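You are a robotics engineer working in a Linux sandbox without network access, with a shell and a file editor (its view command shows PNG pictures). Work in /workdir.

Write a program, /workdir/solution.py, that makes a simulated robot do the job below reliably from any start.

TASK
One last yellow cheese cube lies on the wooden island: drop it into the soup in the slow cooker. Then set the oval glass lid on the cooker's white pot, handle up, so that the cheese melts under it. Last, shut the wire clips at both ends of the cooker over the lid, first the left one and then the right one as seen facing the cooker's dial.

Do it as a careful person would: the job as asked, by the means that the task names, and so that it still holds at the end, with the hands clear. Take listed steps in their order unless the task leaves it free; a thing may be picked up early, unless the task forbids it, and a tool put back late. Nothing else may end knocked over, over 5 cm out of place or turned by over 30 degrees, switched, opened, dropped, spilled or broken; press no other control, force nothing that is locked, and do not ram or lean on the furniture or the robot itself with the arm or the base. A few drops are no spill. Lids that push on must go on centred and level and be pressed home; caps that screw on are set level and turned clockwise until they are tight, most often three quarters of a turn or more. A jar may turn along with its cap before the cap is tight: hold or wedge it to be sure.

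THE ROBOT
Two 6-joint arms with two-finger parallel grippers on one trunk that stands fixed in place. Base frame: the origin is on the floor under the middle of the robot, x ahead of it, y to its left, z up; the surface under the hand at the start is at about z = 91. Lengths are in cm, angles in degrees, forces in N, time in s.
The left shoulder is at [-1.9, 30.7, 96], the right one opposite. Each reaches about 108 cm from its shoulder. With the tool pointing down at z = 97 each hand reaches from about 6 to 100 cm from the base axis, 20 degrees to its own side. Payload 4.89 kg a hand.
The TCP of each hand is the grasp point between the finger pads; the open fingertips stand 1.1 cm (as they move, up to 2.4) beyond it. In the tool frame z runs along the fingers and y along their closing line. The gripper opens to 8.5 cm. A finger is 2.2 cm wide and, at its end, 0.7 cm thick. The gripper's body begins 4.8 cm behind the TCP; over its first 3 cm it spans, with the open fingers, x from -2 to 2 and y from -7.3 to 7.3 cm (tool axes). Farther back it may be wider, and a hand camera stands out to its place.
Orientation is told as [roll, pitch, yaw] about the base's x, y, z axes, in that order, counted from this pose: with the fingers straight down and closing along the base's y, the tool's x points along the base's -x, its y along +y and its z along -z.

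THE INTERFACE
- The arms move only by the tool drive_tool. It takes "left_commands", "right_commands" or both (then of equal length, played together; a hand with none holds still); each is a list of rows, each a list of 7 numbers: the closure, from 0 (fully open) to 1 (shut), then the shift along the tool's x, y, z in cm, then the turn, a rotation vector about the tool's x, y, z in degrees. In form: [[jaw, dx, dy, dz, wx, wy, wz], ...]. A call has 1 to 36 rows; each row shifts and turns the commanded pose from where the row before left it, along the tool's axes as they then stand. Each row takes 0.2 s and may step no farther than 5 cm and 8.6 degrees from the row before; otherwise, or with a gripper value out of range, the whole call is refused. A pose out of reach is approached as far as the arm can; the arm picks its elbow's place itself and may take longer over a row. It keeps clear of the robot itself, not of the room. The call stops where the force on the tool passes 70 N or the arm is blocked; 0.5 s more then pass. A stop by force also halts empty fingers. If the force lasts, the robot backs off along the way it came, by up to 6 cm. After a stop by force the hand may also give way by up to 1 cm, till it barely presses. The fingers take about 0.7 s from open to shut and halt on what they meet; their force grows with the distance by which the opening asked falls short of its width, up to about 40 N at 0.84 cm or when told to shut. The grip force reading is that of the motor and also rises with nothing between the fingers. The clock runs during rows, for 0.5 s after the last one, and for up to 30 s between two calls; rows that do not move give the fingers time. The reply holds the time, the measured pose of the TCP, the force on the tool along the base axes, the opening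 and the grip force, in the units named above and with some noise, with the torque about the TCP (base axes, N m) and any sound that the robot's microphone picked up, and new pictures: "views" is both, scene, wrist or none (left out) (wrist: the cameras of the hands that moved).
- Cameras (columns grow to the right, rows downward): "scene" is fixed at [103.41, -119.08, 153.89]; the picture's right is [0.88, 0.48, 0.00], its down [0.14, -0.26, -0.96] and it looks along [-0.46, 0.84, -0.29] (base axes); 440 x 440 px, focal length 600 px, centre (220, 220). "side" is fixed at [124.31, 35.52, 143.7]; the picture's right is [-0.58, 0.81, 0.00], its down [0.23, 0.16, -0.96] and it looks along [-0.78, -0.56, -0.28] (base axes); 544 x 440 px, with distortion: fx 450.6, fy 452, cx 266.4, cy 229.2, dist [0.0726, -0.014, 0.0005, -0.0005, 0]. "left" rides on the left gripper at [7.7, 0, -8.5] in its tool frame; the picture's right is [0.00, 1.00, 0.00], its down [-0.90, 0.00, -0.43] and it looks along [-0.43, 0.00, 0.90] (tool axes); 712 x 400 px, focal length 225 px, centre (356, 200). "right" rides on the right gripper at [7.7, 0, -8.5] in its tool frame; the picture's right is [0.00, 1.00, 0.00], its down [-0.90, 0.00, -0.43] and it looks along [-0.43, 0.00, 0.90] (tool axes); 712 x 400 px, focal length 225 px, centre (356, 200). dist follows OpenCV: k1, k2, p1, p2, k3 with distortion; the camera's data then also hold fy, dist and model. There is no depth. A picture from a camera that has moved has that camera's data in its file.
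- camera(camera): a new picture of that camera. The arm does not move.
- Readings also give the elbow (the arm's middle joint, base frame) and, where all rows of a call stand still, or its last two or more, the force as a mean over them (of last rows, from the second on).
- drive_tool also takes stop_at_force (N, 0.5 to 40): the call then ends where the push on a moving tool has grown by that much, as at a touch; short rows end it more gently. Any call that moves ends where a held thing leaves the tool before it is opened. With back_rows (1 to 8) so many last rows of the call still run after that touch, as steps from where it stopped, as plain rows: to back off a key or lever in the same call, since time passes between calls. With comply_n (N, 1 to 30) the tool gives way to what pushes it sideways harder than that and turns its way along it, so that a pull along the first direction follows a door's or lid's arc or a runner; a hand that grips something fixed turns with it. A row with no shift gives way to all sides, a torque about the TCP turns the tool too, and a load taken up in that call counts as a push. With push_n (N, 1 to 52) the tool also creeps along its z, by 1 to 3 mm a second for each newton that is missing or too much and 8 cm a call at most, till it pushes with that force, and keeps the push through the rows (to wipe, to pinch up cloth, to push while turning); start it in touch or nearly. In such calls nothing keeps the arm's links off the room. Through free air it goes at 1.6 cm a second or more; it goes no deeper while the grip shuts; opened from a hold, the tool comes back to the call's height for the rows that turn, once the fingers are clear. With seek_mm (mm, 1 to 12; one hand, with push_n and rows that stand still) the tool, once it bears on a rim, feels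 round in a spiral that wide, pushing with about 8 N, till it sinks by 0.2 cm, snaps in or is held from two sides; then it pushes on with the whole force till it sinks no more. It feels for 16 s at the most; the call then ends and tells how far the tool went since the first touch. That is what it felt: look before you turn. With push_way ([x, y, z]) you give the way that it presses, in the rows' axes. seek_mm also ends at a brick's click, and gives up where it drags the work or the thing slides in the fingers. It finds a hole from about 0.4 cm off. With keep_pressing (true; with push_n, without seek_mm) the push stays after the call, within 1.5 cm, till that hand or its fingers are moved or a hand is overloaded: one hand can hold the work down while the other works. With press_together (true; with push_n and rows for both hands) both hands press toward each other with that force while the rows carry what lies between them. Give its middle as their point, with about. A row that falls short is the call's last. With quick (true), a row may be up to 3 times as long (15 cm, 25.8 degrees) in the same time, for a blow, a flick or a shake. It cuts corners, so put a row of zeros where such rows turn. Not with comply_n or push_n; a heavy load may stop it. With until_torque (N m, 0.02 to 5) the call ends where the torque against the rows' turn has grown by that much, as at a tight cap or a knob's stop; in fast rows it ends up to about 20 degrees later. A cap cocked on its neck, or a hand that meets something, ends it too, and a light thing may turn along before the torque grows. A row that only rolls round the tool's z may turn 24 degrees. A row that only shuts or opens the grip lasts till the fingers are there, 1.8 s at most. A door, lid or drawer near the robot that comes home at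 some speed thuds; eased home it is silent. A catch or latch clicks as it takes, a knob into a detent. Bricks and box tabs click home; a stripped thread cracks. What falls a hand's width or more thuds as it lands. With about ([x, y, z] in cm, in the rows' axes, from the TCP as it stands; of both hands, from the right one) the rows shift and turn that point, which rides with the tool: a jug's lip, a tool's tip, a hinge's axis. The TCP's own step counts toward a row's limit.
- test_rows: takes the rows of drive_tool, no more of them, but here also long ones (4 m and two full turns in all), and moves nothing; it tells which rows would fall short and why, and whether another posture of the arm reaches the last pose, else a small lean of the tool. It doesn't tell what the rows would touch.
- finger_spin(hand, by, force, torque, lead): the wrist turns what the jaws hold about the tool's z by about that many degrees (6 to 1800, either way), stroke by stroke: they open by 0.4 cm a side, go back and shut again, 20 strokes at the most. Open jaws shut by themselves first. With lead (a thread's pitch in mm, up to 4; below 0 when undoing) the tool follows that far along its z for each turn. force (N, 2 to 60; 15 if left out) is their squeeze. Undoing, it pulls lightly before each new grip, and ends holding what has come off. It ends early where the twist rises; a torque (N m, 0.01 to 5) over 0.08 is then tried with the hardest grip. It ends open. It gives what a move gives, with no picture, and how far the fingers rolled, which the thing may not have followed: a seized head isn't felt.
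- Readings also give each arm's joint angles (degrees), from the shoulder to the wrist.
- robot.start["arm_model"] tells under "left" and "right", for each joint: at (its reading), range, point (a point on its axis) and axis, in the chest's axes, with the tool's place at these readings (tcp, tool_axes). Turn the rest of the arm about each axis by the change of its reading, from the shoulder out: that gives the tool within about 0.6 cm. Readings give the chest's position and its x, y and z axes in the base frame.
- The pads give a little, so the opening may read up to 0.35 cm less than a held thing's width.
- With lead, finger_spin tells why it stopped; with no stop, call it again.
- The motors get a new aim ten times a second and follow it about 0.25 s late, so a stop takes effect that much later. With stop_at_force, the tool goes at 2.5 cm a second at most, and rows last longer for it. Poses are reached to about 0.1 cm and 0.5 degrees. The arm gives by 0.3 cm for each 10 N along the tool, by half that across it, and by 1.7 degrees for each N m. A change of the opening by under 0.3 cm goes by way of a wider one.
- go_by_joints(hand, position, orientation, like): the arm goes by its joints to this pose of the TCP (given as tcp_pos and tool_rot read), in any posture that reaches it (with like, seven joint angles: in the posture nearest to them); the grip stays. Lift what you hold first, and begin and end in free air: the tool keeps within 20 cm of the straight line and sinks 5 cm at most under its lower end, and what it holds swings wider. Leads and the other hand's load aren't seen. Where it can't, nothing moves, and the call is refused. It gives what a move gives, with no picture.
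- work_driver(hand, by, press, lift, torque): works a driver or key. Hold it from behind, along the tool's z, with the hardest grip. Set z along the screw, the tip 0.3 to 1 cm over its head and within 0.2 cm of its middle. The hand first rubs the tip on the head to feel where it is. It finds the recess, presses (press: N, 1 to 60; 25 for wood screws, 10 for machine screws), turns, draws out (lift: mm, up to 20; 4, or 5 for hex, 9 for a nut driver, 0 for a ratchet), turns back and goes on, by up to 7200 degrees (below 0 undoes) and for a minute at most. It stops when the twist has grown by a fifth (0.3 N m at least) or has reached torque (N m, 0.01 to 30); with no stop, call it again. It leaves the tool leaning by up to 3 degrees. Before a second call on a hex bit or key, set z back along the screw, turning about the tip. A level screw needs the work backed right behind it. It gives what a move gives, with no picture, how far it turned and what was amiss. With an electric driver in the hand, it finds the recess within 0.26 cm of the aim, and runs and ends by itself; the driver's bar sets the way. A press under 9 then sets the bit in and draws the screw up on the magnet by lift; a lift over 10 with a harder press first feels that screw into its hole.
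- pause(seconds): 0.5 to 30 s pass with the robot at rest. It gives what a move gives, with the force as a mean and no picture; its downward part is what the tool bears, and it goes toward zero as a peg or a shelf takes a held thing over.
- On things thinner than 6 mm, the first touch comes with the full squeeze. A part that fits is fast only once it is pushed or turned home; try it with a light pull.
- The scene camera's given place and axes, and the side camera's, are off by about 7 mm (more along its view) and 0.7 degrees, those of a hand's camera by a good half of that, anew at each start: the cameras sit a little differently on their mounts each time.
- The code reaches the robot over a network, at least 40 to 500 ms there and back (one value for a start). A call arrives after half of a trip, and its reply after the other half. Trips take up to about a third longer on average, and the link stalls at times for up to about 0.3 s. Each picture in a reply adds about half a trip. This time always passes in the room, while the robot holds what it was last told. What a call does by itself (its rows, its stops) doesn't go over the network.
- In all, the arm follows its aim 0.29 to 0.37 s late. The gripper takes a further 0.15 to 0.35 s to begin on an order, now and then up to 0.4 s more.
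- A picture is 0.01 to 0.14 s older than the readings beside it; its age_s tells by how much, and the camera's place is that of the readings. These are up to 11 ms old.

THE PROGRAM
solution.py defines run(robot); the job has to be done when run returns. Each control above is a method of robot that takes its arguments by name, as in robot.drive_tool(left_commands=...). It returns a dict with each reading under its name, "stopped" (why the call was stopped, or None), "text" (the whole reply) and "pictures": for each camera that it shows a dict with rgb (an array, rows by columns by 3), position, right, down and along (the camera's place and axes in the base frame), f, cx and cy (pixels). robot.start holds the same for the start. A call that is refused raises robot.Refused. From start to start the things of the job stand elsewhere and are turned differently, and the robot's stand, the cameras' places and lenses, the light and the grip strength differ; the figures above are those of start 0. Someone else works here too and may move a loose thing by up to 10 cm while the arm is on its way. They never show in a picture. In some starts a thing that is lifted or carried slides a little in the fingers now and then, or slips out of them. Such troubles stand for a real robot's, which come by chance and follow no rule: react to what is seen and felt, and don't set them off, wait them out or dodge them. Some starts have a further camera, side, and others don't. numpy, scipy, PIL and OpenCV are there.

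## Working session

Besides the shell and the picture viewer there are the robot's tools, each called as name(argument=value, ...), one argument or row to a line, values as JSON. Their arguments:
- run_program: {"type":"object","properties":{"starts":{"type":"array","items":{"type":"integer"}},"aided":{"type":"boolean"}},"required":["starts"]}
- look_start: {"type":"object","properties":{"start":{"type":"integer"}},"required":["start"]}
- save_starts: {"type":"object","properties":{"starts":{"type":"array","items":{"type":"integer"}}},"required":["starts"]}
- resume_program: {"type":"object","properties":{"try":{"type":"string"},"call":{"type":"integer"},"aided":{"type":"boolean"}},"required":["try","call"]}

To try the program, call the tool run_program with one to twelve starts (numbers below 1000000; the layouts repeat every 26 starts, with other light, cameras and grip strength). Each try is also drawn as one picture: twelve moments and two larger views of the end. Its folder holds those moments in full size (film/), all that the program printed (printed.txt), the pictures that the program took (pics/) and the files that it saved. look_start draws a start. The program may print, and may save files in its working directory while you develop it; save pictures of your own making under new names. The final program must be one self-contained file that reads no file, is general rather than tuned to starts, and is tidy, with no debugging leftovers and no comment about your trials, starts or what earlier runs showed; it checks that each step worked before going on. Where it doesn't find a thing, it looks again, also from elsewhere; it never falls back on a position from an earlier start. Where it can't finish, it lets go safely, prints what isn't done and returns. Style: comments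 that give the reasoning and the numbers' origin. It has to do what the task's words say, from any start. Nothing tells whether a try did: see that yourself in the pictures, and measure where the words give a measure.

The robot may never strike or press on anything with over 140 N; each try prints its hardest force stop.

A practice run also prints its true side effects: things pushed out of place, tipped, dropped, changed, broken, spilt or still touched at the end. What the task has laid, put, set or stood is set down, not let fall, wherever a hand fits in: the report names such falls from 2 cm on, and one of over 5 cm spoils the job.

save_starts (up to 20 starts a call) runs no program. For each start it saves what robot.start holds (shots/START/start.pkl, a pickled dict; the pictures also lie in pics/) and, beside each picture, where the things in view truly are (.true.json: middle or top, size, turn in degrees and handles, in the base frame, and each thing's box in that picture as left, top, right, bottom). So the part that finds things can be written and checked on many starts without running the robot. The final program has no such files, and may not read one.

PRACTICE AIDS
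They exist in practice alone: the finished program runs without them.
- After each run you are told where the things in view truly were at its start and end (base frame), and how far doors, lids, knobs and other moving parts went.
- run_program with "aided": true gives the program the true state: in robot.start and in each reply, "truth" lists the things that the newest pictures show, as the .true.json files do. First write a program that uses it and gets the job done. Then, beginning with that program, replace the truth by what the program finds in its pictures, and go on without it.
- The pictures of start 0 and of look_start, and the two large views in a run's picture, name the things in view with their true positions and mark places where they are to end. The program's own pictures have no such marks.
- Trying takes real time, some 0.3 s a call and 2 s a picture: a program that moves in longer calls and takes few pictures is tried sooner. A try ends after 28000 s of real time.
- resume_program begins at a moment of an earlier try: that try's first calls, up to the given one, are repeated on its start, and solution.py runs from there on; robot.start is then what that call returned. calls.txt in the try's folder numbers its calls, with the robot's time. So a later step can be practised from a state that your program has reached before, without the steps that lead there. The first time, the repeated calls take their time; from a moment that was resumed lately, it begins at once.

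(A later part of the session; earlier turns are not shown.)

```bash
cd /workdir && wc -l src/* && cat src/a_head.py src/b_arm.py
```

```text
  151 src/a_head.py
  285 src/b_arm.py
  122 src/c_shapes.py
  270 src/c_sight.py
  178 src/d_plan.py
  400 src/e_job.py
 1406 total
"""Cheese into the slow cooker, lid on, left clip shut, right clip shut.

Only the two hand cameras are used: they get close to the work, and the
errors of their mounts can be fitted together with the things they see.
Lengths are in cm, angles in degrees, forces in N, places in the base frame.
"""
import copy
import itertools

import cv2
import numpy as np
from scipy import ndimage
from scipy.spatial.transform import Rotation

# ---------------------------------------------------------------- dimensions
# The things' sizes were measured in rectified close-ups of the hand cameras.
TABLE = 91.0             # the island's top, as the robot's description gives it
ISLAND_FRONT = 52.0      # its near edge runs this far before the cooker's middle

CUBE, CUBE_HEIGHT = 1.85, 1.6       # the cheese cube

# Lid and pot share one frame: x along the long axis, towards the right clip,
# y away from the dial, z up from the seat that the lid's foot rests on.
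SEAT = 20.8              # the seat's height over the island
SOUP = -1.8              # the soup's level, with the chunks that stand out of it
RIM_TOP = 0.9            # the pot's rim stands this much over the seat
BAR_HEIGHT = 6.5         # the handle's bar, along x, over the lid's foot
BAR_WIDTH = 1.5
BAR_OVER_GLASS = 3.3     # from the bar's middle down to the dome
CATCHES = np.array([[-14.2, -0.75, 4.0], [14.2, -0.75, 4.0]])      # their top faces
# The clips' hinges.  They lie off the centre line, and so do the lid's
# catches, by the same amounts: the lid fits the clips one way round only.
HINGE = {"left": np.array([-18.75, -0.55, -1.5]),
         "right": np.array([18.75, -0.97, -1.5])}
CLIP_SHUT = 90.0         # the lever's angle over the horizontal; open, it rests at 16
CLIP_BACK = 0.55         # the thumb plate's back, behind the lever's line

# The gripper, from the robot's description.
FULL_GAP = 8.5
FINGER_TIP = 2.35        # nearly shut fingers end this far beyond the TCP
PAD_WIDTH = 2.2
CAMERA_AT = np.array([7.7, 0.0, -8.5])      # in the tool frame

UP = np.array([0.0, 0.0, 1.0])
TOOL_DOWN = np.diag([-1.0, 1.0, -1.0])      # the pose that tool_rot counts from


class Trouble(Exception):
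    """A step can't be finished."""


# ------------------------------------------------------------------ geometry
def unit(v):
    v = np.asarray(v, float)
    return v / np.linalg.norm(v, axis=-1, keepdims=True)


def dot(a, b):
    return np.sum(a * b, axis=-1)


def wrap(angle):
    return (angle + 180.0) % 360.0 - 180.0


def heading(angle):
    a = np.radians(angle)
    return np.stack([np.cos(a), np.sin(a), np.zeros_like(a)], axis=-1)


def turn(axis, angle):
    """Rotation matrix (or matrices, for several angles) about an axis."""
    return Rotation.from_rotvec(np.multiply.outer(np.radians(angle), axis)).as_matrix()


def angle_between(a, b):
    return np.degrees(Rotation.from_matrix(a.T @ b).magnitude())


def pointing(azimuth, tilt):
    """A direction that leans from straight down towards an azimuth."""
    return heading(azimuth) * np.sin(np.radians(tilt)) - UP * np.cos(np.radians(tilt))


def tool_axes(along, closing):
    """The tool's axes for fingers along one direction, closing along another."""
    x = unit(np.cross(closing, along))
    return np.column_stack([x, np.cross(along, x), along])


class Pose:
    """A place with axes: of a tool, a camera or a thing."""

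    def __init__(self, p, R):
        self.p, self.R = np.asarray(p, float), np.asarray(R, float)

    @classmethod
    def level(cls, x, y, z, yaw):
        return cls([x, y, z], turn(UP, yaw))

    @property
    def yaw(self):
        return np.degrees(np.arctan2(self.R[1, 0], self.R[0, 0]))

    @property
    def tilt(self):
        return np.degrees(np.arccos(min(1.0, abs(self.R[2, 2]))))

    def __matmul__(self, other):
        return Pose(self.p + self.R @ other.p, self.R @ other.R)

    def inverse(self):
        return Pose(-self.R.T @ self.p, self.R.T)

    def out(self, points):
        """From this frame into the outer one."""
        return np.asarray(points) @ self.R.T + self.p

    def into(self, points):
        return (np.asarray(points) - self.p) @ self.R

    def shifted(self, by):
        return Pose(self.p + by, self.R)

    def backed(self, by):
        """Drawn back along its own z."""
        return self.shifted(-by * self.R[:, 2])

    def nudged(self, six):
        """Shifted (cm) and turned (degrees) a little along its own axes."""
        return self @ Pose(six[:3], Rotation.from_rotvec(six[3:], degrees=True).as_matrix())


def line(a, b, step=4.0, extra_twist=0.0):
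    """Poses from a (left out) to b, close enough together to be rows.

    The fingers swing the shortest way while the tool twists about them;
    extra_twist (a full turn) takes that twist the other way round.
    """
    axis = np.cross(a.R[:, 2], b.R[:, 2])
    swing = np.degrees(np.arctan2(np.linalg.norm(axis), a.R[:, 2] @ b.R[:, 2]))
    axis = unit(axis) if swing > 1e-4 else UP
    rest = (turn(axis, swing) @ a.R).T @ b.R
    twist = np.degrees(np.arctan2(rest[1, 0], rest[0, 0])) + extra_twist
    # Rows may be 5 cm and 8.6 degrees long.
    n = int(max(np.linalg.norm(b.p - a.p) / step, np.hypot(swing, twist) / 7.5)) + 1
    t = np.arange(1, n + 1) / n
    axes = turn(axis, swing * t) @ a.R @ turn(UP, twist * t)
    return [Pose(a.p + (b.p - a.p) * s, R) for s, R in zip(t, axes)]


# ------------------------------------------------------------------ the arms
PLENTY = 2.0             # room to spare beyond this is worth nothing more
HOVER = 2.4              # a load is aimed from this height: 1.5 cm over the pot's rim
CLEAR = 6.0              # drawn back this far, the fingers are clear of what they held


class Column:
    """An obstacle: an upright oval column that ends at a height."""

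    def __init__(self, pose, centre, half_axes, top):
        self.frame = Pose.level(*pose.out([*centre, top]), pose.yaw)
        self.half_axes = np.array(half_axes, float)

    def distance(self, points):
        local = self.frame.into(points)
        scaled = local[..., :2] / self.half_axes
        size = np.linalg.norm(scaled, axis=-1)
        # First-order distance to an ellipse.
        beside = size * (size - 1) / (np.linalg.norm(scaled / self.half_axes, axis=-1) + 1e-9)
        above = local[..., 2]
        return np.where((beside > 0) & (above > 0), np.hypot(beside, above),
                        np.maximum(beside, above))


def cooker_columns(pot, clips=True):
    """Body, dial and (with their handles) the two clips."""
    columns = [Column(pot, (0, 0), (18.0, 14.3), RIM_TOP), Column(pot, (0, -14), (4, 3), -10)]
    if clips:
        columns += [Column(pot, (side * 20.5, -0.75), (4.5, 4.5), 4.7) for side in (-1, 1)]
    return columns


def lid_columns(lid):
    """Glass, handle and the two catches."""
    return [Column(lid, (0, 0), (15.2, 12.3), 2.5), Column(lid, (0, 0), (5.2, 1.5), 7.4),
            *(Column(lid, (side * 14.3, -0.75), (1.8, 2.0), 5.0) for side in (-1, 1))]


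class Room:
    """What an arm has to keep clear of: columns, the island, and balls round the other arm."""

    # The robot's own post and head, triangulated in the fixed cameras' pictures.
    POST = Column(Pose.level(0, 0, 0, 0), (-7, 0), (5, 8), 160)

    def __init__(self, columns, island_front, balls):
        self.columns, self.island_front, self.balls = [self.POST, *columns], island_front, balls

    def beside(self, centres, radii):
        """The least gap between balls and the columns."""
        return min((column.distance(centres) - radii).min() for column in self.columns)

    def clearance(self, centres, radii):
        others, other_radii = self.balls
        apart = np.linalg.norm(centres[..., None, :] - others, axis=-1) - other_radii
        return min(self.beside(centres, radii), (centres[..., 2] - TABLE - radii).min(),
                   (apart.min(axis=-1) - radii).min())


def finger_balls(path, gap):
    """Balls round the fingers' ends and middle joints, for each pose."""
    local = [[0, side * (gap / 2 + out), z] for side in (-1, 1)
             for out, z in ((0.4, 1.0), (1.8, -2.7))]
    return np.array([pose.out(local) for pose in path]), np.array([1.5, 1.9] * 2)


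class Arm:
    """One arm: its kinematics, its clearance and its moves."""

    # Balls (x, y, z, radius; tool frame) round the gripper's body, its
    # knuckles, the camera and the box opposite, from a side view of the hand.
    HAND = np.array([[0, 0, -9, 4.3], [0, 0, -14, 4.3], [0, 0, -19, 4.5], [0, 5.4, -7, 1.9],
                     [0, -5.4, -7, 1.9], [7.9, 0, -10, 2.3], [-4.2, 0, -10.5, 2.6]])
    # The shoulder's housing hangs as low as the island.  It ends 20.5 cm
    # beside the first axis and is 6 cm in radius.
    HOUSING = 20.5, 6.0

    def __init__(self, robot, name, state):
        self.robot, self.name, self.state = robot, name, state
        self.side = 1 if name == "left" else -1
        self.jaw = float(np.clip(1 - self.gap / FULL_GAP, 0, 1))
        self.clicks = 0
        model = robot.start["arm_model"][name]
        chest = np.array(robot.start["chest position"])
        point, axis = np.array(model["point"]) + chest, np.array(model["axis"])
        tcp = np.array(model["tcp"]) + chest
        along = np.array(model["tool_axes"])[2]
        self.limits = np.array(model["range"])[[0, 1, 3, 4, 5, 6]]
        self.base = np.array([*point[0][:2], point[1][2]])

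        def across(v):
            return np.linalg.norm(v - axis[1] * (v @ axis[1]))

        self.upper, self.fore = across(point[3] - point[1]), across(point[4] - point[3])
        self.hand_length = (tcp - point[5]) @ along
        wrist = tcp - along * self.hand_length
        self.wrist_length = np.linalg.norm(wrist - point[5])
        self.offset = (wrist - self.base) @ axis[1]

    # Readings.
    @property
    def pose(self):
        rot = Rotation.from_euler("xyz", self.state[f"{self.name}_tool_rot"], degrees=True)
        return Pose(self.state[f"{self.name}_tcp_pos"], rot.as_matrix() @ TOOL_DOWN)

    @property
    def gap(self):
        return self.state[f"{self.name}_finger_gap"]

    # Kinematics.
    def posture(self, path):
        """Joint angles, spare reach, and balls round the links, for each pose.

        Three parallel joints in the middle give a closed form; it keeps to
        the posture that the arms start in (elbow up, wrist not flipped).
        """
        p, R = np.array([pose.p for pose in path]), np.array([pose.R for pose in path])
        along = R[:, :, 2]
        wrist = p - along * self.hand_length
        to_wrist = wrist - self.base
        radius = np.maximum(np.hypot(to_wrist[:, 0], to_wrist[:, 1]), 1e-6)
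        swing = np.degrees(np.arctan2(to_wrist[:, 1], to_wrist[:, 0])
                           - np.arcsin(np.clip(self.offset / radius, -1, 1)))
        ahead, normal = heading(swing), heading(swing + 90)
        link = unit(np.cross(along, normal) + 1e-9)
        fore_end = wrist - link * self.wrist_length - normal * self.offset
        out, up = dot(fore_end - self.base, ahead), fore_end[:, 2] - self.base[2]
        span = np.hypot(out, up)
        bend = np.arccos(np.clip((span ** 2 - self.upper ** 2 - self.fore ** 2)
                                 / (2 * self.upper * self.fore), -1, 1))
        lean = np.arctan2(out, up) - np.arctan2(self.fore * np.sin(bend),
                                                self.upper + self.fore * np.cos(bend))
        pitch = lean + bend + np.arctan2(link[:, 2], dot(link, ahead))
        square = np.cross(link, along)
        roll = np.arctan2(dot(np.cross(square, R[:, :, 1]), along), dot(square, R[:, :, 1]))
        joints = np.column_stack([
            -self.side * swing, np.degrees(lean), np.degrees(bend), np.degrees(pitch),
            np.degrees(np.arccos(np.clip(-self.side * dot(along, normal), -1, 1))),
            -self.side * np.degrees(np.unwrap(roll))])
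        spare = np.minimum(self.upper + self.fore - span, radius - abs(self.offset) - 4)

        elbow = self.base + self.upper * (ahead * np.sin(lean)[:, None]
                                          + UP * np.cos(lean)[:, None])
        beside = normal * self.offset
        balls = [(elbow, 7), (elbow + beside, 7), (0.5 * elbow + 0.5 * fore_end, 5),
                 (0.25 * elbow + 0.75 * fore_end, 5), (fore_end, 6.5),
                 (fore_end + beside, 7), (wrist, 7)]
        balls += [(p + R @ ball[:3], ball[3]) for ball in self.HAND]
        return (joints, spare, np.stack([centre for centre, _ in balls], axis=1),
                np.array([size for _, size in balls], float))

    def balls(self, path):
        """Centres and radii of balls round all that the arm takes up along a path."""
        parts = self.posture(path)[2:], finger_balls(path, self.gap)
        return (np.vstack([centres.reshape(-1, 3) for centres, _ in parts]),
                np.concatenate([np.tile(radii, len(path)) for _, radii in parts]))

    def margin(self, path, room, fingers=False):
        """The least room to spare along a path, in cm; below 0 it isn't safe.

        With fingers, they too have to stay in free air.
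        """
        joints, spare, centres, radii = self.posture(path)
        slack = np.minimum(joints - self.limits[:, 0], self.limits[:, 1] - joints).min()
        # The wrist whips round where its two outer axes line up (0 and 180),
        # and the forearm nears the upper arm at a sharp elbow.
        slack = min(slack - 4, 68 - np.abs(joints[:, 4] - 90).max(), 156 - joints[:, 2].max())
        forward = np.radians(np.maximum(-joints[:, 0].min(), 0))
        housing = self.base[0] + self.HOUSING @ np.array([np.sin(forward), np.cos(forward)])
        # 1 cm of spare reach keeps the elbow bent by 18 degrees; 3 degrees
        # at a joint count as 1 cm.
        margins = [spare.min() - 1, slack / 3, room.island_front - housing - 0.5,
                   room.clearance(centres, radii) - 0.5]
        if fingers:
            margins.append(room.clearance(*finger_balls(path, self.gap)) - 0.5)
        return min(margins)

    def route(self, goal, room):
        """A free way to a pose: straight, or over and round the things.  None if there is none."""
        start = self.pose
        # The last joint's range decides which way round the tool twists.
        roll = [self.posture([pose])[0][0, 5] for pose in (start, goal)]
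        # A tight place at either end doesn't count against a way.
        leaving = min(0.0, self.margin([start], room, True) - 0.5)
        enough = np.clip(self.margin([goal], room, True) - 0.3, -0.3, PLENTY)
        best, way = 0.0, None
        for rise, back in itertools.product((0, 8, 16, 28, 40), (0, 12)):
            # Over 135 cm the hand is well clear of the cooker; beyond 55 cm
            # it may have to come back before it can rise.
            a, b = (pose.shifted([-back * (pose.p[0] > 55), 0,
                                  max(0, min(rise, 135 - pose.p[2]))]) for pose in (start, goal))
            for twist in (0, 360, -360):
                path = line(start, a) + line(a, b, extra_twist=twist) + line(b, goal)
                rolls = self.posture([start] + path)[0][:, 5]
                if abs(rolls[-1] - rolls[0] - (roll[1] - roll[0])) < 90:
                    break
            if self.margin(path[:2], room, True) >= leaving:
                margin = self.margin(path[2:], room, True)
                if margin >= enough:
                    return path
                if margin > best:
                    best, way = margin, path
        return way

    # Moves.
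    def rows(self, path):
        """The rows for a path; a step that is too long for one row is cut up."""
        poses = [self.pose]
        for pose in path:
            poses += line(poses[-1], pose, 4.8)
        steps = [last.inverse() @ pose for last, pose in zip(poses, poses[1:])]
        return [[self.jaw, *step.p.tolist(),
                 *Rotation.from_matrix(step.R).as_rotvec(degrees=True).tolist()] for step in steps]

    def drive(self, rows, **options):
        """Plays rows; tells why they were stopped, or None."""
        for first in range(0, len(rows), 36):
            reply = self.robot.drive_tool(**{f"{self.name}_commands": rows[first:first + 36]},
                                          **options)
            self.state.update(reply)
            self.clicks += "click" in reply["text"]
            if reply["stopped"]:
                return reply["stopped"]
        return None

    def follow(self, path, **options):
        return self.drive(self.rows(path), **options)

    def cruise(self, path):
        """Follows a path through free air; only the loss of a load may cut that short."""
        stopped = self.follow(path)
        if stopped and "left the tool" not in stopped:
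            raise Trouble(stopped)

    def move(self, goal, step=4.0, **options):
        return self.follow(line(self.pose, goal, step), **options)

    def retrace(self, path):
        """Goes back to the beginning of a path, from where it is nearest."""
        apart = [np.linalg.norm(pose.p - self.pose.p) + angle_between(pose.R, self.pose.R) / 5
                 for pose in path]
        self.follow(path[np.argmin(apart)::-1])

    def settle(self, goal):
        """Works off the 0.2 cm or so that the joints' friction leaves."""
        for _ in range(3):
            if (np.linalg.norm(self.pose.p - goal.p) < 0.08
                    and angle_between(self.pose.R, goal.R) < 0.25):
                break
            self.move(goal)

    def grip(self, gap):
        self.jaw = float(np.clip(1 - gap / FULL_GAP, 0, 1))
        # News of a thing that has slipped out may stop the first call.
        if self.drive([[self.jaw, 0, 0, 0, 0, 0, 0]]):
            self.drive([[self.jaw, 0, 0, 0, 0, 0, 0]])

    def feel_down(self, goal):
        """Lowers a load until it is borne; tells how far over the goal that was."""
        self.settle(goal.shifted(UP * HOVER))
        # 5 N are over half of the lid's weight.  What nothing bears mustn't be let go.
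        if not self.move(goal.shifted(-UP * HOVER), 0.25, stop_at_force=5):
            raise Trouble("nothing bears the load where it is to be set down")
        return self.pose.p[2] - goal.p[2]

    def let_go(self, opening):
        self.grip(opening)
        self.move(self.pose.backed(CLEAR), 2)

    def put_down(self, goal, opening):
        self.feel_down(goal)
        self.let_go(opening)

    def holds(self, width):
        """Whether the shut fingers are kept apart by a thing of this width."""
        # They need a moment to close up behind a thing that has just gone.
        self.state.update(self.robot.pause(seconds=0.5))
        return abs(self.gap - width) < 0.6

    @property
    def parking(self):
        """Upright over its own shoulder, the hand turned away from the work."""
        along = pointing(90 * self.side, 40)
        return Pose([24, 45 * self.side, 146], tool_axes(along, [0, 1, 0]))
```

```bash
cd /workdir && cat src/d_plan.py
```

```text
# ------------------------------------------------------------------ planning
def best_of(options, margin):
    """Among options (cost, *details), the one with the most margin for the least cost.

    It comes back with the margin that it lacks added to its cost; None if none is safe.
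    """
    best = None
    for cost, *details in sorted(options, key=lambda option: option[0]):
        if best and cost >= best[0]:
            break
        spare = margin(*details)
        cost += max(0.0, PLENTY - spare)
        if spare >= 0 and (not best or cost < best[0]):
            best = (cost, *details)
    return best


def view_poses(arm, target, distance, zenith, azimuth):
    """Tool poses that aim the camera at a target; first those near a wanted direction."""
    options = []
    for tilt, towards, roll in itertools.product((20, 35, 45, 55), range(-120, 121, 20),
                                                 (0, 45, -45, 90, -90, 135, -135, 165, -165)):
        along = pointing(towards, tilt)
        # The camera looks 25 degrees across the fingers, which hide the
        # picture's lower half: 8 degrees more put the target high in it.
        axes = tool_axes(along, heading(towards + 90)) @ turn(UP, roll) @ turn([0, 1, 0], 8)
        pose = Pose(target - distance * along - axes @ CAMERA_AT, axes)
        options.append((abs(tilt - zenith) / 20 + abs(wrap(towards - azimuth)) / 40
                        + angle_between(arm.pose.R, axes) / 200
                        + np.linalg.norm(pose.p - arm.pose.p) / 80, pose))
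    return [pose for _, pose in sorted(options, key=lambda option: option[0])]


CUBE_OPENING = 4.5       # leaves 1.3 cm on either side of the cube
CUBE_STOPS = 12, 4, 0    # the hand looks again this far short of its grasp


def cube_grasps():
    """(cost, tool pose in the cube's frame) for pinching it by two opposite faces."""
    for azimuth, tilt in itertools.product((0, 90, 180, 270), (0, -12, 12, -24, 24)):
        axes = tool_axes(pointing(azimuth, tilt), heading(azimuth + 90))
        # The pads' lowest corner stays 0.3 cm over what the cube lies on.
        low = FINGER_TIP * np.cos(np.radians(tilt)) + PAD_WIDTH / 2 * np.sin(np.radians(abs(tilt)))
        tcp = -axes[:, 2] * (FINGER_TIP - 0.9)
        tcp[2] = -CUBE_HEIGHT / 2 + 0.3 + low
        yield abs(tilt) / 20, Pose(tcp, axes)


def before_drop(pose):
    return pose.shifted(UP * 4).backed(6)


def plan_drop(arm, room, pot, spots):
    """(cost, tool pose) for letting the cube go just over the soup, or None."""
    azimuth = np.degrees(np.arctan2(*(pot.p - arm.base)[1::-1]))
    options = []
    for tilt, roll in itertools.product(range(0, 61, 10), (0, -25, 25, -155, 155)):
        # The closing line stays nearly level, or the cube might lie on a pad.
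        axes = tool_axes(pointing(azimuth, tilt), heading(azimuth + 90)) @ turn(UP, roll)
        # 1.2 cm keep the fingers dry; a far cooker may need them higher.
        options += [(cost + tilt / 60 + abs(roll) / 200 + rise / 2,
                     Pose(pot.out(spot) + UP * (1.2 + rise), axes).backed(FINGER_TIP - 0.7))
                    for (cost, spot), rise in itertools.product(spots, range(4))]
    return best_of(options, lambda pose: arm.margin([pose, before_drop(pose)], room))


def plan_cube(rooms, cube, pot, spots):
    """(cost, arm, grasp) for a hand that gets both to the cube and to the soup, or None."""
    def margin(arm, grasp):
        pose = cube @ grasp
        # The balls are 0.4 cm thicker than the pads.
        return min(arm.margin([pose, pose.backed(CUBE_STOPS[0])], rooms[arm]),
                   rooms[arm].beside(*finger_balls([pose], CUBE_OPENING)) + 0.4)

    drops = {arm: plan_drop(arm, room, pot, spots) for arm, room in rooms.items()}
    return best_of([(drop[0] + cost, arm, grasp) for arm, drop in drops.items() if drop
                    for cost, grasp in cube_grasps()], margin)


BAR_OPENING = 3.2        # leaves 0.85 cm on either side of the bar
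BAR_STOPS = 14, 5, 0
CARRY = 6.0              # the lid's foot over the seat, to pass the open clips (4.5)


def bar_grasps():
    """(cost, tool pose in the lid's frame) for pinching the handle's bar.

    The bar is round, so the fingers may come from any side.  Leaning them
    away from the robot is what lets the arm reach a far cooker.
    """
    half = BAR_OPENING / 2
    corners = np.array([[x * wide, y * (half + thick), z] for x in (-1, 1) for y in (-1, 1)
                        for wide, thick, z in ((1.1, 0.65, FINGER_TIP), (0.6, 1.25, 1.75))])
    leans = [(90, 0)] + list(itertools.product(range(45, 136, 15), range(10, 58, 5)))
    for (azimuth, tilt), way in itertools.product(leans, (1, -1)):
        along = pointing(azimuth, tilt)
        axes = tool_axes(along, way * np.cross(along, [1, 0, 0]))
        # As deep between the pads as leaves the fingers 0.7 cm over the glass.
        excess = (corners @ -axes[2]).max() - (BAR_OVER_GLASS - 0.7)
        shallow = max(0.0, excess / -along[2])
        if shallow < 1.3:
            yield (tilt / 30 + abs(along[0]) * 1.5,
                   Pose(UP * BAR_HEIGHT, axes).backed(shallow))


def lid_ways(lid, goal):
    """(cost, poses) for the lid's level ways from where it is to near a goal."""
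    if np.linalg.norm((lid.p - goal.p)[:2]) > 10:
        # High enough first, then turning on the way in from the dial's side.
        start = Pose.level(*lid.p[:2], max(lid.p[2], goal.p[2] + CARRY), lid.yaw)
        end = Pose(goal.out([0, -12, CARRY - 0.5]), goal.R)
    else:
        # On the spot.  Turned, it has to pass over clips or over utensils.
        rise = HOVER + 1 if abs(wrap(goal.yaw - lid.yaw)) < 15 else CARRY + 1
        start = Pose.level(*lid.p[:2], max(lid.p[2], goal.p[2] + rise), lid.yaw)
        end = goal.shifted(UP * rise)
    shortest = wrap(goal.yaw - lid.yaw)
    for twist in (0, -np.copysign(360, shortest)):
        yield abs(shortest + twist) / 200, line(lid, start, 3) + line(start, end, 3, twist)


def plan_lid(rooms, lid, goal):
    """(cost, arm, grasp, way) for taking the lid to a goal in one grip, or None."""
    def margin(arm, grasp, way):
        way = [lid] + way + line(way[-1], goal.shifted(UP * HOVER), 3) + [goal]
        return arm.margin([(lid @ grasp).backed(BAR_STOPS[0]), *(pose @ grasp for pose in way),
                           (goal @ grasp).backed(CLEAR)], rooms[arm])

    return best_of([(cost + turning, arm, grasp, way) for turning, way in lid_ways(lid, goal)
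                    for cost, grasp in bar_grasps() for arm in rooms], margin)


CLIP_CLEAR = 9.0         # drawn back this far, the fingers are well clear of a clip


def clip_frame(pot, side):
    """Origin on the hinge, x outwards, y away from the dial, z up."""
    outward = np.sign(HINGE[side][0])
    return Pose(pot.out(HINGE[side]), pot.R * [outward, 1, 1])


def clip_strokes(pot, side, tilt, inward, flip):
    """Tool poses that swing a clip shut against its stop, and poses that swing it back.

    The shut fingers serve as a rod, nearly along the hinge.  Pushing square
    to the lever from underneath can't jam, as a push from outside would at
    the open angle.
    """
    frame = clip_frame(pot, side)
    along = frame.R @ pointing(90 + inward, tilt)
    outward = frame.R @ heading(inward)
    axes = tool_axes(along, np.cross(along, flip * outward))

    def rod(angle, radius, behind, y):
        c, s = np.cos(np.radians(angle)), np.sin(np.radians(angle))
        return Pose(frame.out([radius * c + behind * s, y, radius * s - behind * c]), axes)

    # From the thumb plate's end, 1.3 cm clear of the cooker's handle, to its
    # middle.  The rod crosses the plate's near edge at the TCP.
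    shut = [rod(angle, np.interp(angle, (0, 60), (4.7, 3.9)),
                CLIP_BACK + np.interp(angle, (45, 90), (1.35, PAD_WIDTH / 2)), -1.55)
            for angle in np.arange(0, CLIP_SHUT + 1, 7.5)]
    # The rod's end fits between lever, catch, rim and wire with 0.6 cm all round.
    back = [rod(angle, 5.0, -1.8, -2.5) for angle in np.arange(CLIP_SHUT, 44, -7.5)]
    return shut, back


def plan_clip(rooms, pot, side):
    """(cost, arm, the angles for clip_strokes), or None."""
    def margin(arm, angles):
        return min(arm.margin([stroke[0].backed(CLIP_CLEAR)] + stroke, rooms[arm])
                   for stroke in clip_strokes(pot, side, *angles))

    return best_of([(abs(tilt - 65) / 20 + inward / 15 + (flip < 0) + (arm.name != side) / 2,
                     arm, (tilt, inward, flip)) for arm, tilt, inward, flip
                    in itertools.product(rooms, (55, 65, 75), (0, 10, 20), (1, -1))], margin)
```

```bash
cd /workdir && cat src/e_job.py
```

```text
# ----------------------------------------------------- moving about, looking
TOUCH = 6.0              # stops a move near things; well over the force's noise of about 1 N


class Workplace:
    """Both arms and what they know of the island."""

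    def __init__(self, robot):
        self.robot, self.state = robot, dict(robot.start)
        self.arms = [Arm(robot, name, self.state) for name in ("left", "right")]
        self.belief = Belief()
        self.island_front = None

    @property
    def pot(self):
        return self.belief.poses["pot"]

    @property
    def lid(self):
        return self.belief.poses["lid"]

    def other(self, arm):
        return self.arms[arm is self.arms[0]]

    def columns(self):
        columns = cooker_columns(self.pot)
        return columns + lid_columns(self.lid) if "lid" in self.belief.poses else columns

    def room(self, arm, coming=()):
        """The room as it is, less what the other arm needs for poses to come."""
        other = self.other(arm)
        return Room(self.columns(), self.island_front, other.balls([other.pose, *coming]))

    def rooms(self, columns):
        """The room that each arm has once the other one is parked."""
        return {arm: Room(columns, self.island_front, other.balls([other.parking]))
                for arm, other in zip(self.arms, self.arms[::-1])}

    def travel(self, arm, goal):
        way = arm.route(goal, self.room(arm))
        if way is None:
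            raise Trouble(f"the {arm.name} arm has no free way")
        arm.cruise(way)

    def park(self, arm):
        if np.linalg.norm(arm.pose.p - arm.parking.p) > 3:
            self.travel(arm, arm.parking)

    def picture(self, arm, reply):
        other = self.other(arm)
        return Picture(reply["pictures"][arm.name], arm.name, arm.gap, other.balls([other.pose]))

    def look(self, arm):
        return self.picture(arm, self.robot.camera(camera=arm.name))

    def view(self, arm, target, zenith=35, azimuth=-35, coming=()):
        """Pictures (one, or none if there is no way) of a target from 40 cm.

        The camera looks down from the arm's own side; the azimuth is the
        left arm's, and mirrored for the right one.
        """
        room = self.room(arm, coming)
        free = (pose for pose in view_poses(arm, target, 40, zenith, azimuth * arm.side)
                if arm.margin([pose], room, True) >= PLENTY)
        for pose in itertools.islice(free, 20):
            way = arm.route(pose, room)
            if way:
                arm.cruise(way)
                return [self.look(arm)]
        return []

    def track(self, name, pose, spread, pictures):
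        """Takes a thing to be near a pose; tells whether the pictures bear that out."""
        fit = self.belief.tracked(name, pose, spread, pictures) if pictures else None
        seen = bool(fit) and fit.shows_well(name)
        self.belief = fit if seen else self.belief.supposing(name, pose, spread)
        return seen

    def confirm(self, name, pictures):
        """Whether a thing is still there, or close by; what the pictures add is taken in."""
        if not pictures:
            return False
        same = self.belief.fitted(name, pictures)
        if same.shows_well(name):
            self.belief = same
            return True
        # One arc of an oval fits in many places: it takes more to believe in a move.
        moved = self.belief.tracked(name, self.belief.poses[name], Belief.STANDING, pictures)
        if moved.shows_well(name) and moved.quality > 0.75:
            self.belief = moved
            return True
        # A poor view still meets a third of the outline, an empty place a tenth.
        return same.quality > 0.35

    def find(self, name, pictures=(), busy=None):
        """Searches pictures for a thing, and takes new ones from elsewhere until it shows.

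        A busy arm stays where it is.
        """
        targets = [self.belief.poses[name].p] if name in self.belief.poses else []
        targets += [np.array([x, y, TABLE]) for x in (40, 70) for y in (0, -35, 35)]
        # The steep views see past the cooker, the flat ones show its dial.
        lookouts = [(arm, target, zenith) for target in targets for zenith in (20, 50)
                    for arm in self.arms if arm is not busy]
        pictures, fresh = [], list(pictures)
        for lookout in lookouts + [None]:
            if fresh:
                pictures = pictures[-3:] + fresh
                found = self.belief.searched(name, pictures)
                if found:
                    self.belief = found
                    return
            fresh = self.view(*lookout) if lookout else []
        raise Trouble(f"the {name} can't be found")

    def survey(self):
        """Finds cooker, lid and cube; gives the close pictures of the soup."""
        pictures = [self.picture(arm, self.robot.start) for arm in self.arms]
        for azimuth in (0, -30, 30):
            # Half a metre over the island the hands clear all that stands on it.
            axes = tool_axes(pointing(azimuth, 32), heading(azimuth + 90))
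            for arm in self.arms:
                arm.cruise(line(arm.pose, Pose([52, arm.pose.p[1], TABLE + 49], axes)))
                pictures.append(self.look(arm))
            guess = self.belief.searched("pot", pictures, sure=False)
            if guess:
                break
        else:
            raise Trouble("the cooker can't be found")
        # From afar the rim shows edge-on: good enough to aim at, not to calibrate by.
        self.belief = self.belief.supposing("pot", guess.poses["pot"], Belief.STANDING)
        self.island_front = self.pot.p[0] - ISLAND_FRONT
        close = [picture for arm in self.arms for picture in self.view(arm, self.pot.p)]
        for name in SHAPES:
            self.find(name, pictures + close)
        return close or pictures

    def reach_for(self, arm, name, grasp, stops):
        """Brings the open fingers round a thing, and looks on the way.

        If it has been moved, the hand draws back, it is found anew, and the answer is False.
        """
        self.park(self.other(arm))
        hover = (self.belief.poses[name] @ grasp).backed(stops[0])
        self.travel(arm, hover)
        for back in (*stops[1:], None):
            if not self.confirm(name, [self.look(arm)]):
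                break
            goal = self.belief.poses[name] @ grasp
            if back is None:
                arm.settle(goal)
                return True
            if arm.move(goal.backed(back), 1.5, stop_at_force=TOUCH):
                break
        arm.move(hover)
        self.find(name, [self.look(arm)])
        return False


# ------------------------------------------------------------------- the job
class Job(Workplace):
    """The steps of the task.  Each checks its result, and tries again or raises Trouble."""

    ATTEMPTS = 8
    # A clip's wire loop is 1 cm wider than the hook on its catch: 0.5 cm to
    # either side, less 0.2 cm for the cameras' error.
    CATCH_PLAY = 0.3

    # The cheese.
    def drop_cheese(self):
        pictures = self.survey()
        spots = self.belief.open_soup(pictures)
        for _ in range(self.ATTEMPTS):
            plan = plan_cube(self.rooms(self.columns()), self.belief.poses["cube"], self.pot, spots)
            if plan is None:
                raise Trouble("neither hand reaches both the cube and the soup")
            _, arm, grasp = plan
            arm.grip(CUBE_OPENING)
            if not self.reach_for(arm, "cube", grasp, CUBE_STOPS):
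                continue
            start = arm.pose
            arm.grip(CUBE - 0.7)        # some 30 N
            arm.move(start.backed(CUBE_STOPS[0]))
            try:
                if arm.holds(CUBE) and self.deliver_cube(arm, spots):
                    return
            except Trouble:
                if arm.holds(CUBE):
                    self.travel(arm, start.backed(CUBE_STOPS[0]))
                    arm.put_down(start, CUBE_OPENING)
                raise
            arm.grip(CUBE_OPENING)
            lost_at = self.pot.into(arm.pose.p)
            try:
                self.find("cube", [self.look(arm)])
            except Trouble:
                # Lost over the opening (26 by 20 cm) and nowhere on the island: it has sunk.
                if np.hypot(lost_at[0] / 13, lost_at[1] / 10) < 1:
                    return
                raise
        raise Trouble("the cube can't be held")

    def deliver_cube(self, arm, spots):
        """Takes the held cube to the soup and lets it go; False if it slips out before."""
        for _ in range(2):
            plan = plan_drop(arm, self.room(arm), self.pot, spots)
            if plan is None:
                raise Trouble("the soup is out of reach")
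            drop = plan[1]
            self.travel(arm, before_drop(drop))
            if not arm.holds(CUBE):
                return False
            if self.confirm("pot", [self.look(arm)]):
                break
            self.find("pot")
        else:
            raise Trouble("the pot isn't under the cube")
        arm.move(drop, 1.5, stop_at_force=TOUCH)
        for _ in range(2):
            arm.grip(CUBE_OPENING)
            arm.move(before_drop(drop))
            arm.grip(0)
            if not arm.holds(CUBE):
                return True
            arm.move(drop, 1.5, stop_at_force=TOUCH)
        raise Trouble("the cube sticks to the fingers")

    # The lid.
    def set_lid(self):
        for _ in range(self.ATTEMPTS):
            if self.move_lid() and self.inspect_lid():
                break
        else:
            raise Trouble("the lid doesn't come to sit")
        for _ in range(3):
            if self.catches_off() < self.CATCH_PLAY:
                break
            self.straighten_lid()

    def move_lid(self):
        """Takes the lid to the pot, or turns it so that it can be; False if it wasn't touched."""
        rooms = self.rooms(cooker_columns(self.pot))
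        plan, turned = plan_lid(rooms, self.lid, self.pot), None
        if plan is None:
            # Its own oval, end for end, is the one place known to be free.
            turned = self.lid @ Pose.level(0, 0, 0, 180)
            plan = plan_lid(rooms, self.lid, turned)
            if plan is None or plan_lid(rooms, turned, self.pot) is None:
                raise Trouble("neither hand can take the lid to the pot")
        _, arm, grasp, way = plan
        arm.grip(BAR_OPENING)
        if not self.reach_for(arm, "lid", grasp, BAR_STOPS):
            return False
        way = [arm.pose] + [pose @ grasp for pose in way]
        arm.grip(0)
        try:
            if arm.holds(BAR_WIDTH):
                arm.cruise(way[1:])
            if not arm.holds(BAR_WIDTH):
                arm.let_go(BAR_OPENING)
            elif turned:
                arm.put_down(turned @ grasp, BAR_OPENING)
            else:
                self.lower_lid(arm, grasp.inverse())
        except Trouble:
            if arm.holds(BAR_WIDTH):
                self.park(self.other(arm))
                arm.retrace(way[1:])
                arm.put_down(way[0], BAR_OPENING)
            raise
        return True

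    def catches_off(self):
        """How far the lid's catches are beside the middle of their clips, at worst."""
        return np.abs((self.pot.into(self.lid.out(CATCHES)) - CATCHES)[:, 1]).max()

    def measure_lid(self, arm, held):
        """The lid's pose in the tool's frame, from both cameras, given a guess."""
        watching = [self.look(self.other(arm))]
        self.track("lid", arm.pose @ held, Belief.LOOSE, watching + [self.look(arm)])
        if not self.confirm("pot", watching):
            self.find("pot", watching, busy=arm)
        return arm.pose.inverse() @ self.lid

    def lower_lid(self, arm, held):
        """Lets the lid down into the seat, aimed by the free hand's camera, and lets go.

        The seat takes it within some 0.3 cm, and it may have slid in the fingers by more.
        """
        seat = self.pot @ held.inverse()
        self.belief = self.belief.supposing("lid", arm.pose @ held, Belief.LOOSE)
        self.view(self.other(arm), self.pot.p + UP * HOVER, 40, -70,
                  coming=line(arm.pose, seat) + [seat.backed(CLEAR)])
        held = self.measure_lid(arm, held)
        for _ in range(4):
            arm.cruise(line(arm.pose, self.pot.shifted(UP * HOVER) @ held.inverse(), 2))
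            if not arm.holds(BAR_WIDTH):
                break
            held = self.measure_lid(arm, held)
            seat = self.pot @ held.inverse()
            # On the rim it would be borne 0.9 cm too soon.
            if arm.feel_down(seat) < RIM_TOP / 2:
                break
        arm.let_go(BAR_OPENING)
        self.belief = self.belief.supposing("lid", self.pot, Belief.LOOSE)

    def inspect_lid(self):
        """Looks from both sides where the lid has been left; True if it sits in the seat."""
        on_pot = np.linalg.norm(self.lid.p - self.pot.p) < 5
        pictures = [picture for arm in self.arms for picture in self.view(arm, self.lid.p)]
        if on_pot and not self.confirm("pot", pictures):
            self.find("pot", pictures)
        if not (on_pot and self.track("lid", self.pot, Belief.LOOSE, pictures)):
            self.find("lid", pictures)
            return False
        # With one edge on the rim, its middle is 0.45 cm high and it leans by 2 degrees.
        lid = self.pot.inverse() @ self.lid
        return lid.p[2] < 0.25 and lid.tilt < 1.2

    def straighten_lid(self):
        """Turns and shifts the lid within its seat, which has more play than the clips."""
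        plan = plan_lid(self.rooms(cooker_columns(self.pot)), self.lid, self.pot)
        if plan is None:
            raise Trouble("the lid's handle is out of reach")
        _, arm, grasp, _ = plan
        arm.grip(BAR_OPENING)
        if self.reach_for(arm, "lid", grasp, BAR_STOPS):
            arm.grip(0)
            # The arm gives by 0.3 cm under the lid's 9 N: this little just unloads the seat.
            arm.move(arm.pose.shifted(UP * 0.4))
            arm.settle(self.pot.shifted(UP * 0.4) @ grasp)
            arm.move(self.pot @ grasp)
            arm.let_go(BAR_OPENING)
        if not self.inspect_lid():
            raise Trouble("the lid has come out of its seat")

    # The clips.
    def shut_clip(self, side):
        for _ in range(4):
            plan = plan_clip(self.rooms(cooker_columns(self.pot, False) + lid_columns(self.lid)),
                             self.pot, side)
            if plan is None:
                raise Trouble(f"the {side} clip is out of reach")
            _, arm, angles = plan
            self.park(self.other(arm))
            # The fingers will hide the cooker, so this is the last look.
            if self.confirm("pot", self.view(arm, self.pot.p)):
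                shut, back = clip_strokes(self.pot, side, *angles)
                arm.grip(0)
                if self.swing_shut(arm, shut, clip_frame(self.pot, side).R[:, 0]):
                    return
                # The wire has landed on the hook and holds the lid fast.
                self.swing_back(arm, back)
            if not self.inspect_lid():
                raise Trouble("the lid has come out of its seat")
            if self.catches_off() > self.CATCH_PLAY / 2:
                self.straighten_lid()
        raise Trouble(f"the {side} clip doesn't click shut")

    def swing_shut(self, arm, stroke, outward):
        """True if the clip clicks, as it does only where its wire has gone over the hook."""
        self.travel(arm, stroke[0].backed(CLIP_CLEAR).shifted(outward))
        clicks = arm.clicks
        # The clip takes about 1 N; it would take 40 to tip the cooker.
        if not (arm.move(stroke[0], 2, stop_at_force=TOUCH)
                or arm.follow(stroke[1:-1], stop_at_force=2 * TOUCH)):
            arm.move(stroke[-1].shifted(-0.8 * outward), 0.25, stop_at_force=8)
            arm.move(arm.pose.shifted(2.5 * outward + UP))
        arm.move(arm.pose.backed(CLIP_CLEAR - 2).shifted(outward))
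        return arm.clicks > clicks

    def swing_back(self, arm, stroke):
        self.travel(arm, stroke[0].backed(CLIP_CLEAR))
        if not arm.move(stroke[0], 1.5, stop_at_force=TOUCH):
            arm.follow(stroke[1:], stop_at_force=2 * TOUCH)
        arm.move(arm.pose.backed(CLIP_CLEAR), 2)

    def clear_hands(self):
        # The hand that is nearer to the work goes first.
        for arm in sorted(self.arms, key=lambda arm: -arm.pose.p[0]):
            if "pot" in self.belief.poses:
                self.park(arm)


def run(robot):
    job = Job(robot)
    steps = [("cheese in the soup", job.drop_cheese),
             ("lid on the pot", job.set_lid),
             ("left clip shut", lambda: job.shut_clip("left")),
             ("right clip shut", lambda: job.shut_clip("right"))]
    try:
        while steps:
            steps[0][1]()
            print(f"Done: {steps.pop(0)[0]}.")
    except (Trouble, robot.Refused) as trouble:
        print(f"Stopped: {trouble}.  Not done: {', '.join(name for name, _ in steps)}.")
    try:
        job.clear_hands()
    except (Trouble, robot.Refused) as trouble:
        print(f"The hands stay where they are: {trouble}.")
```

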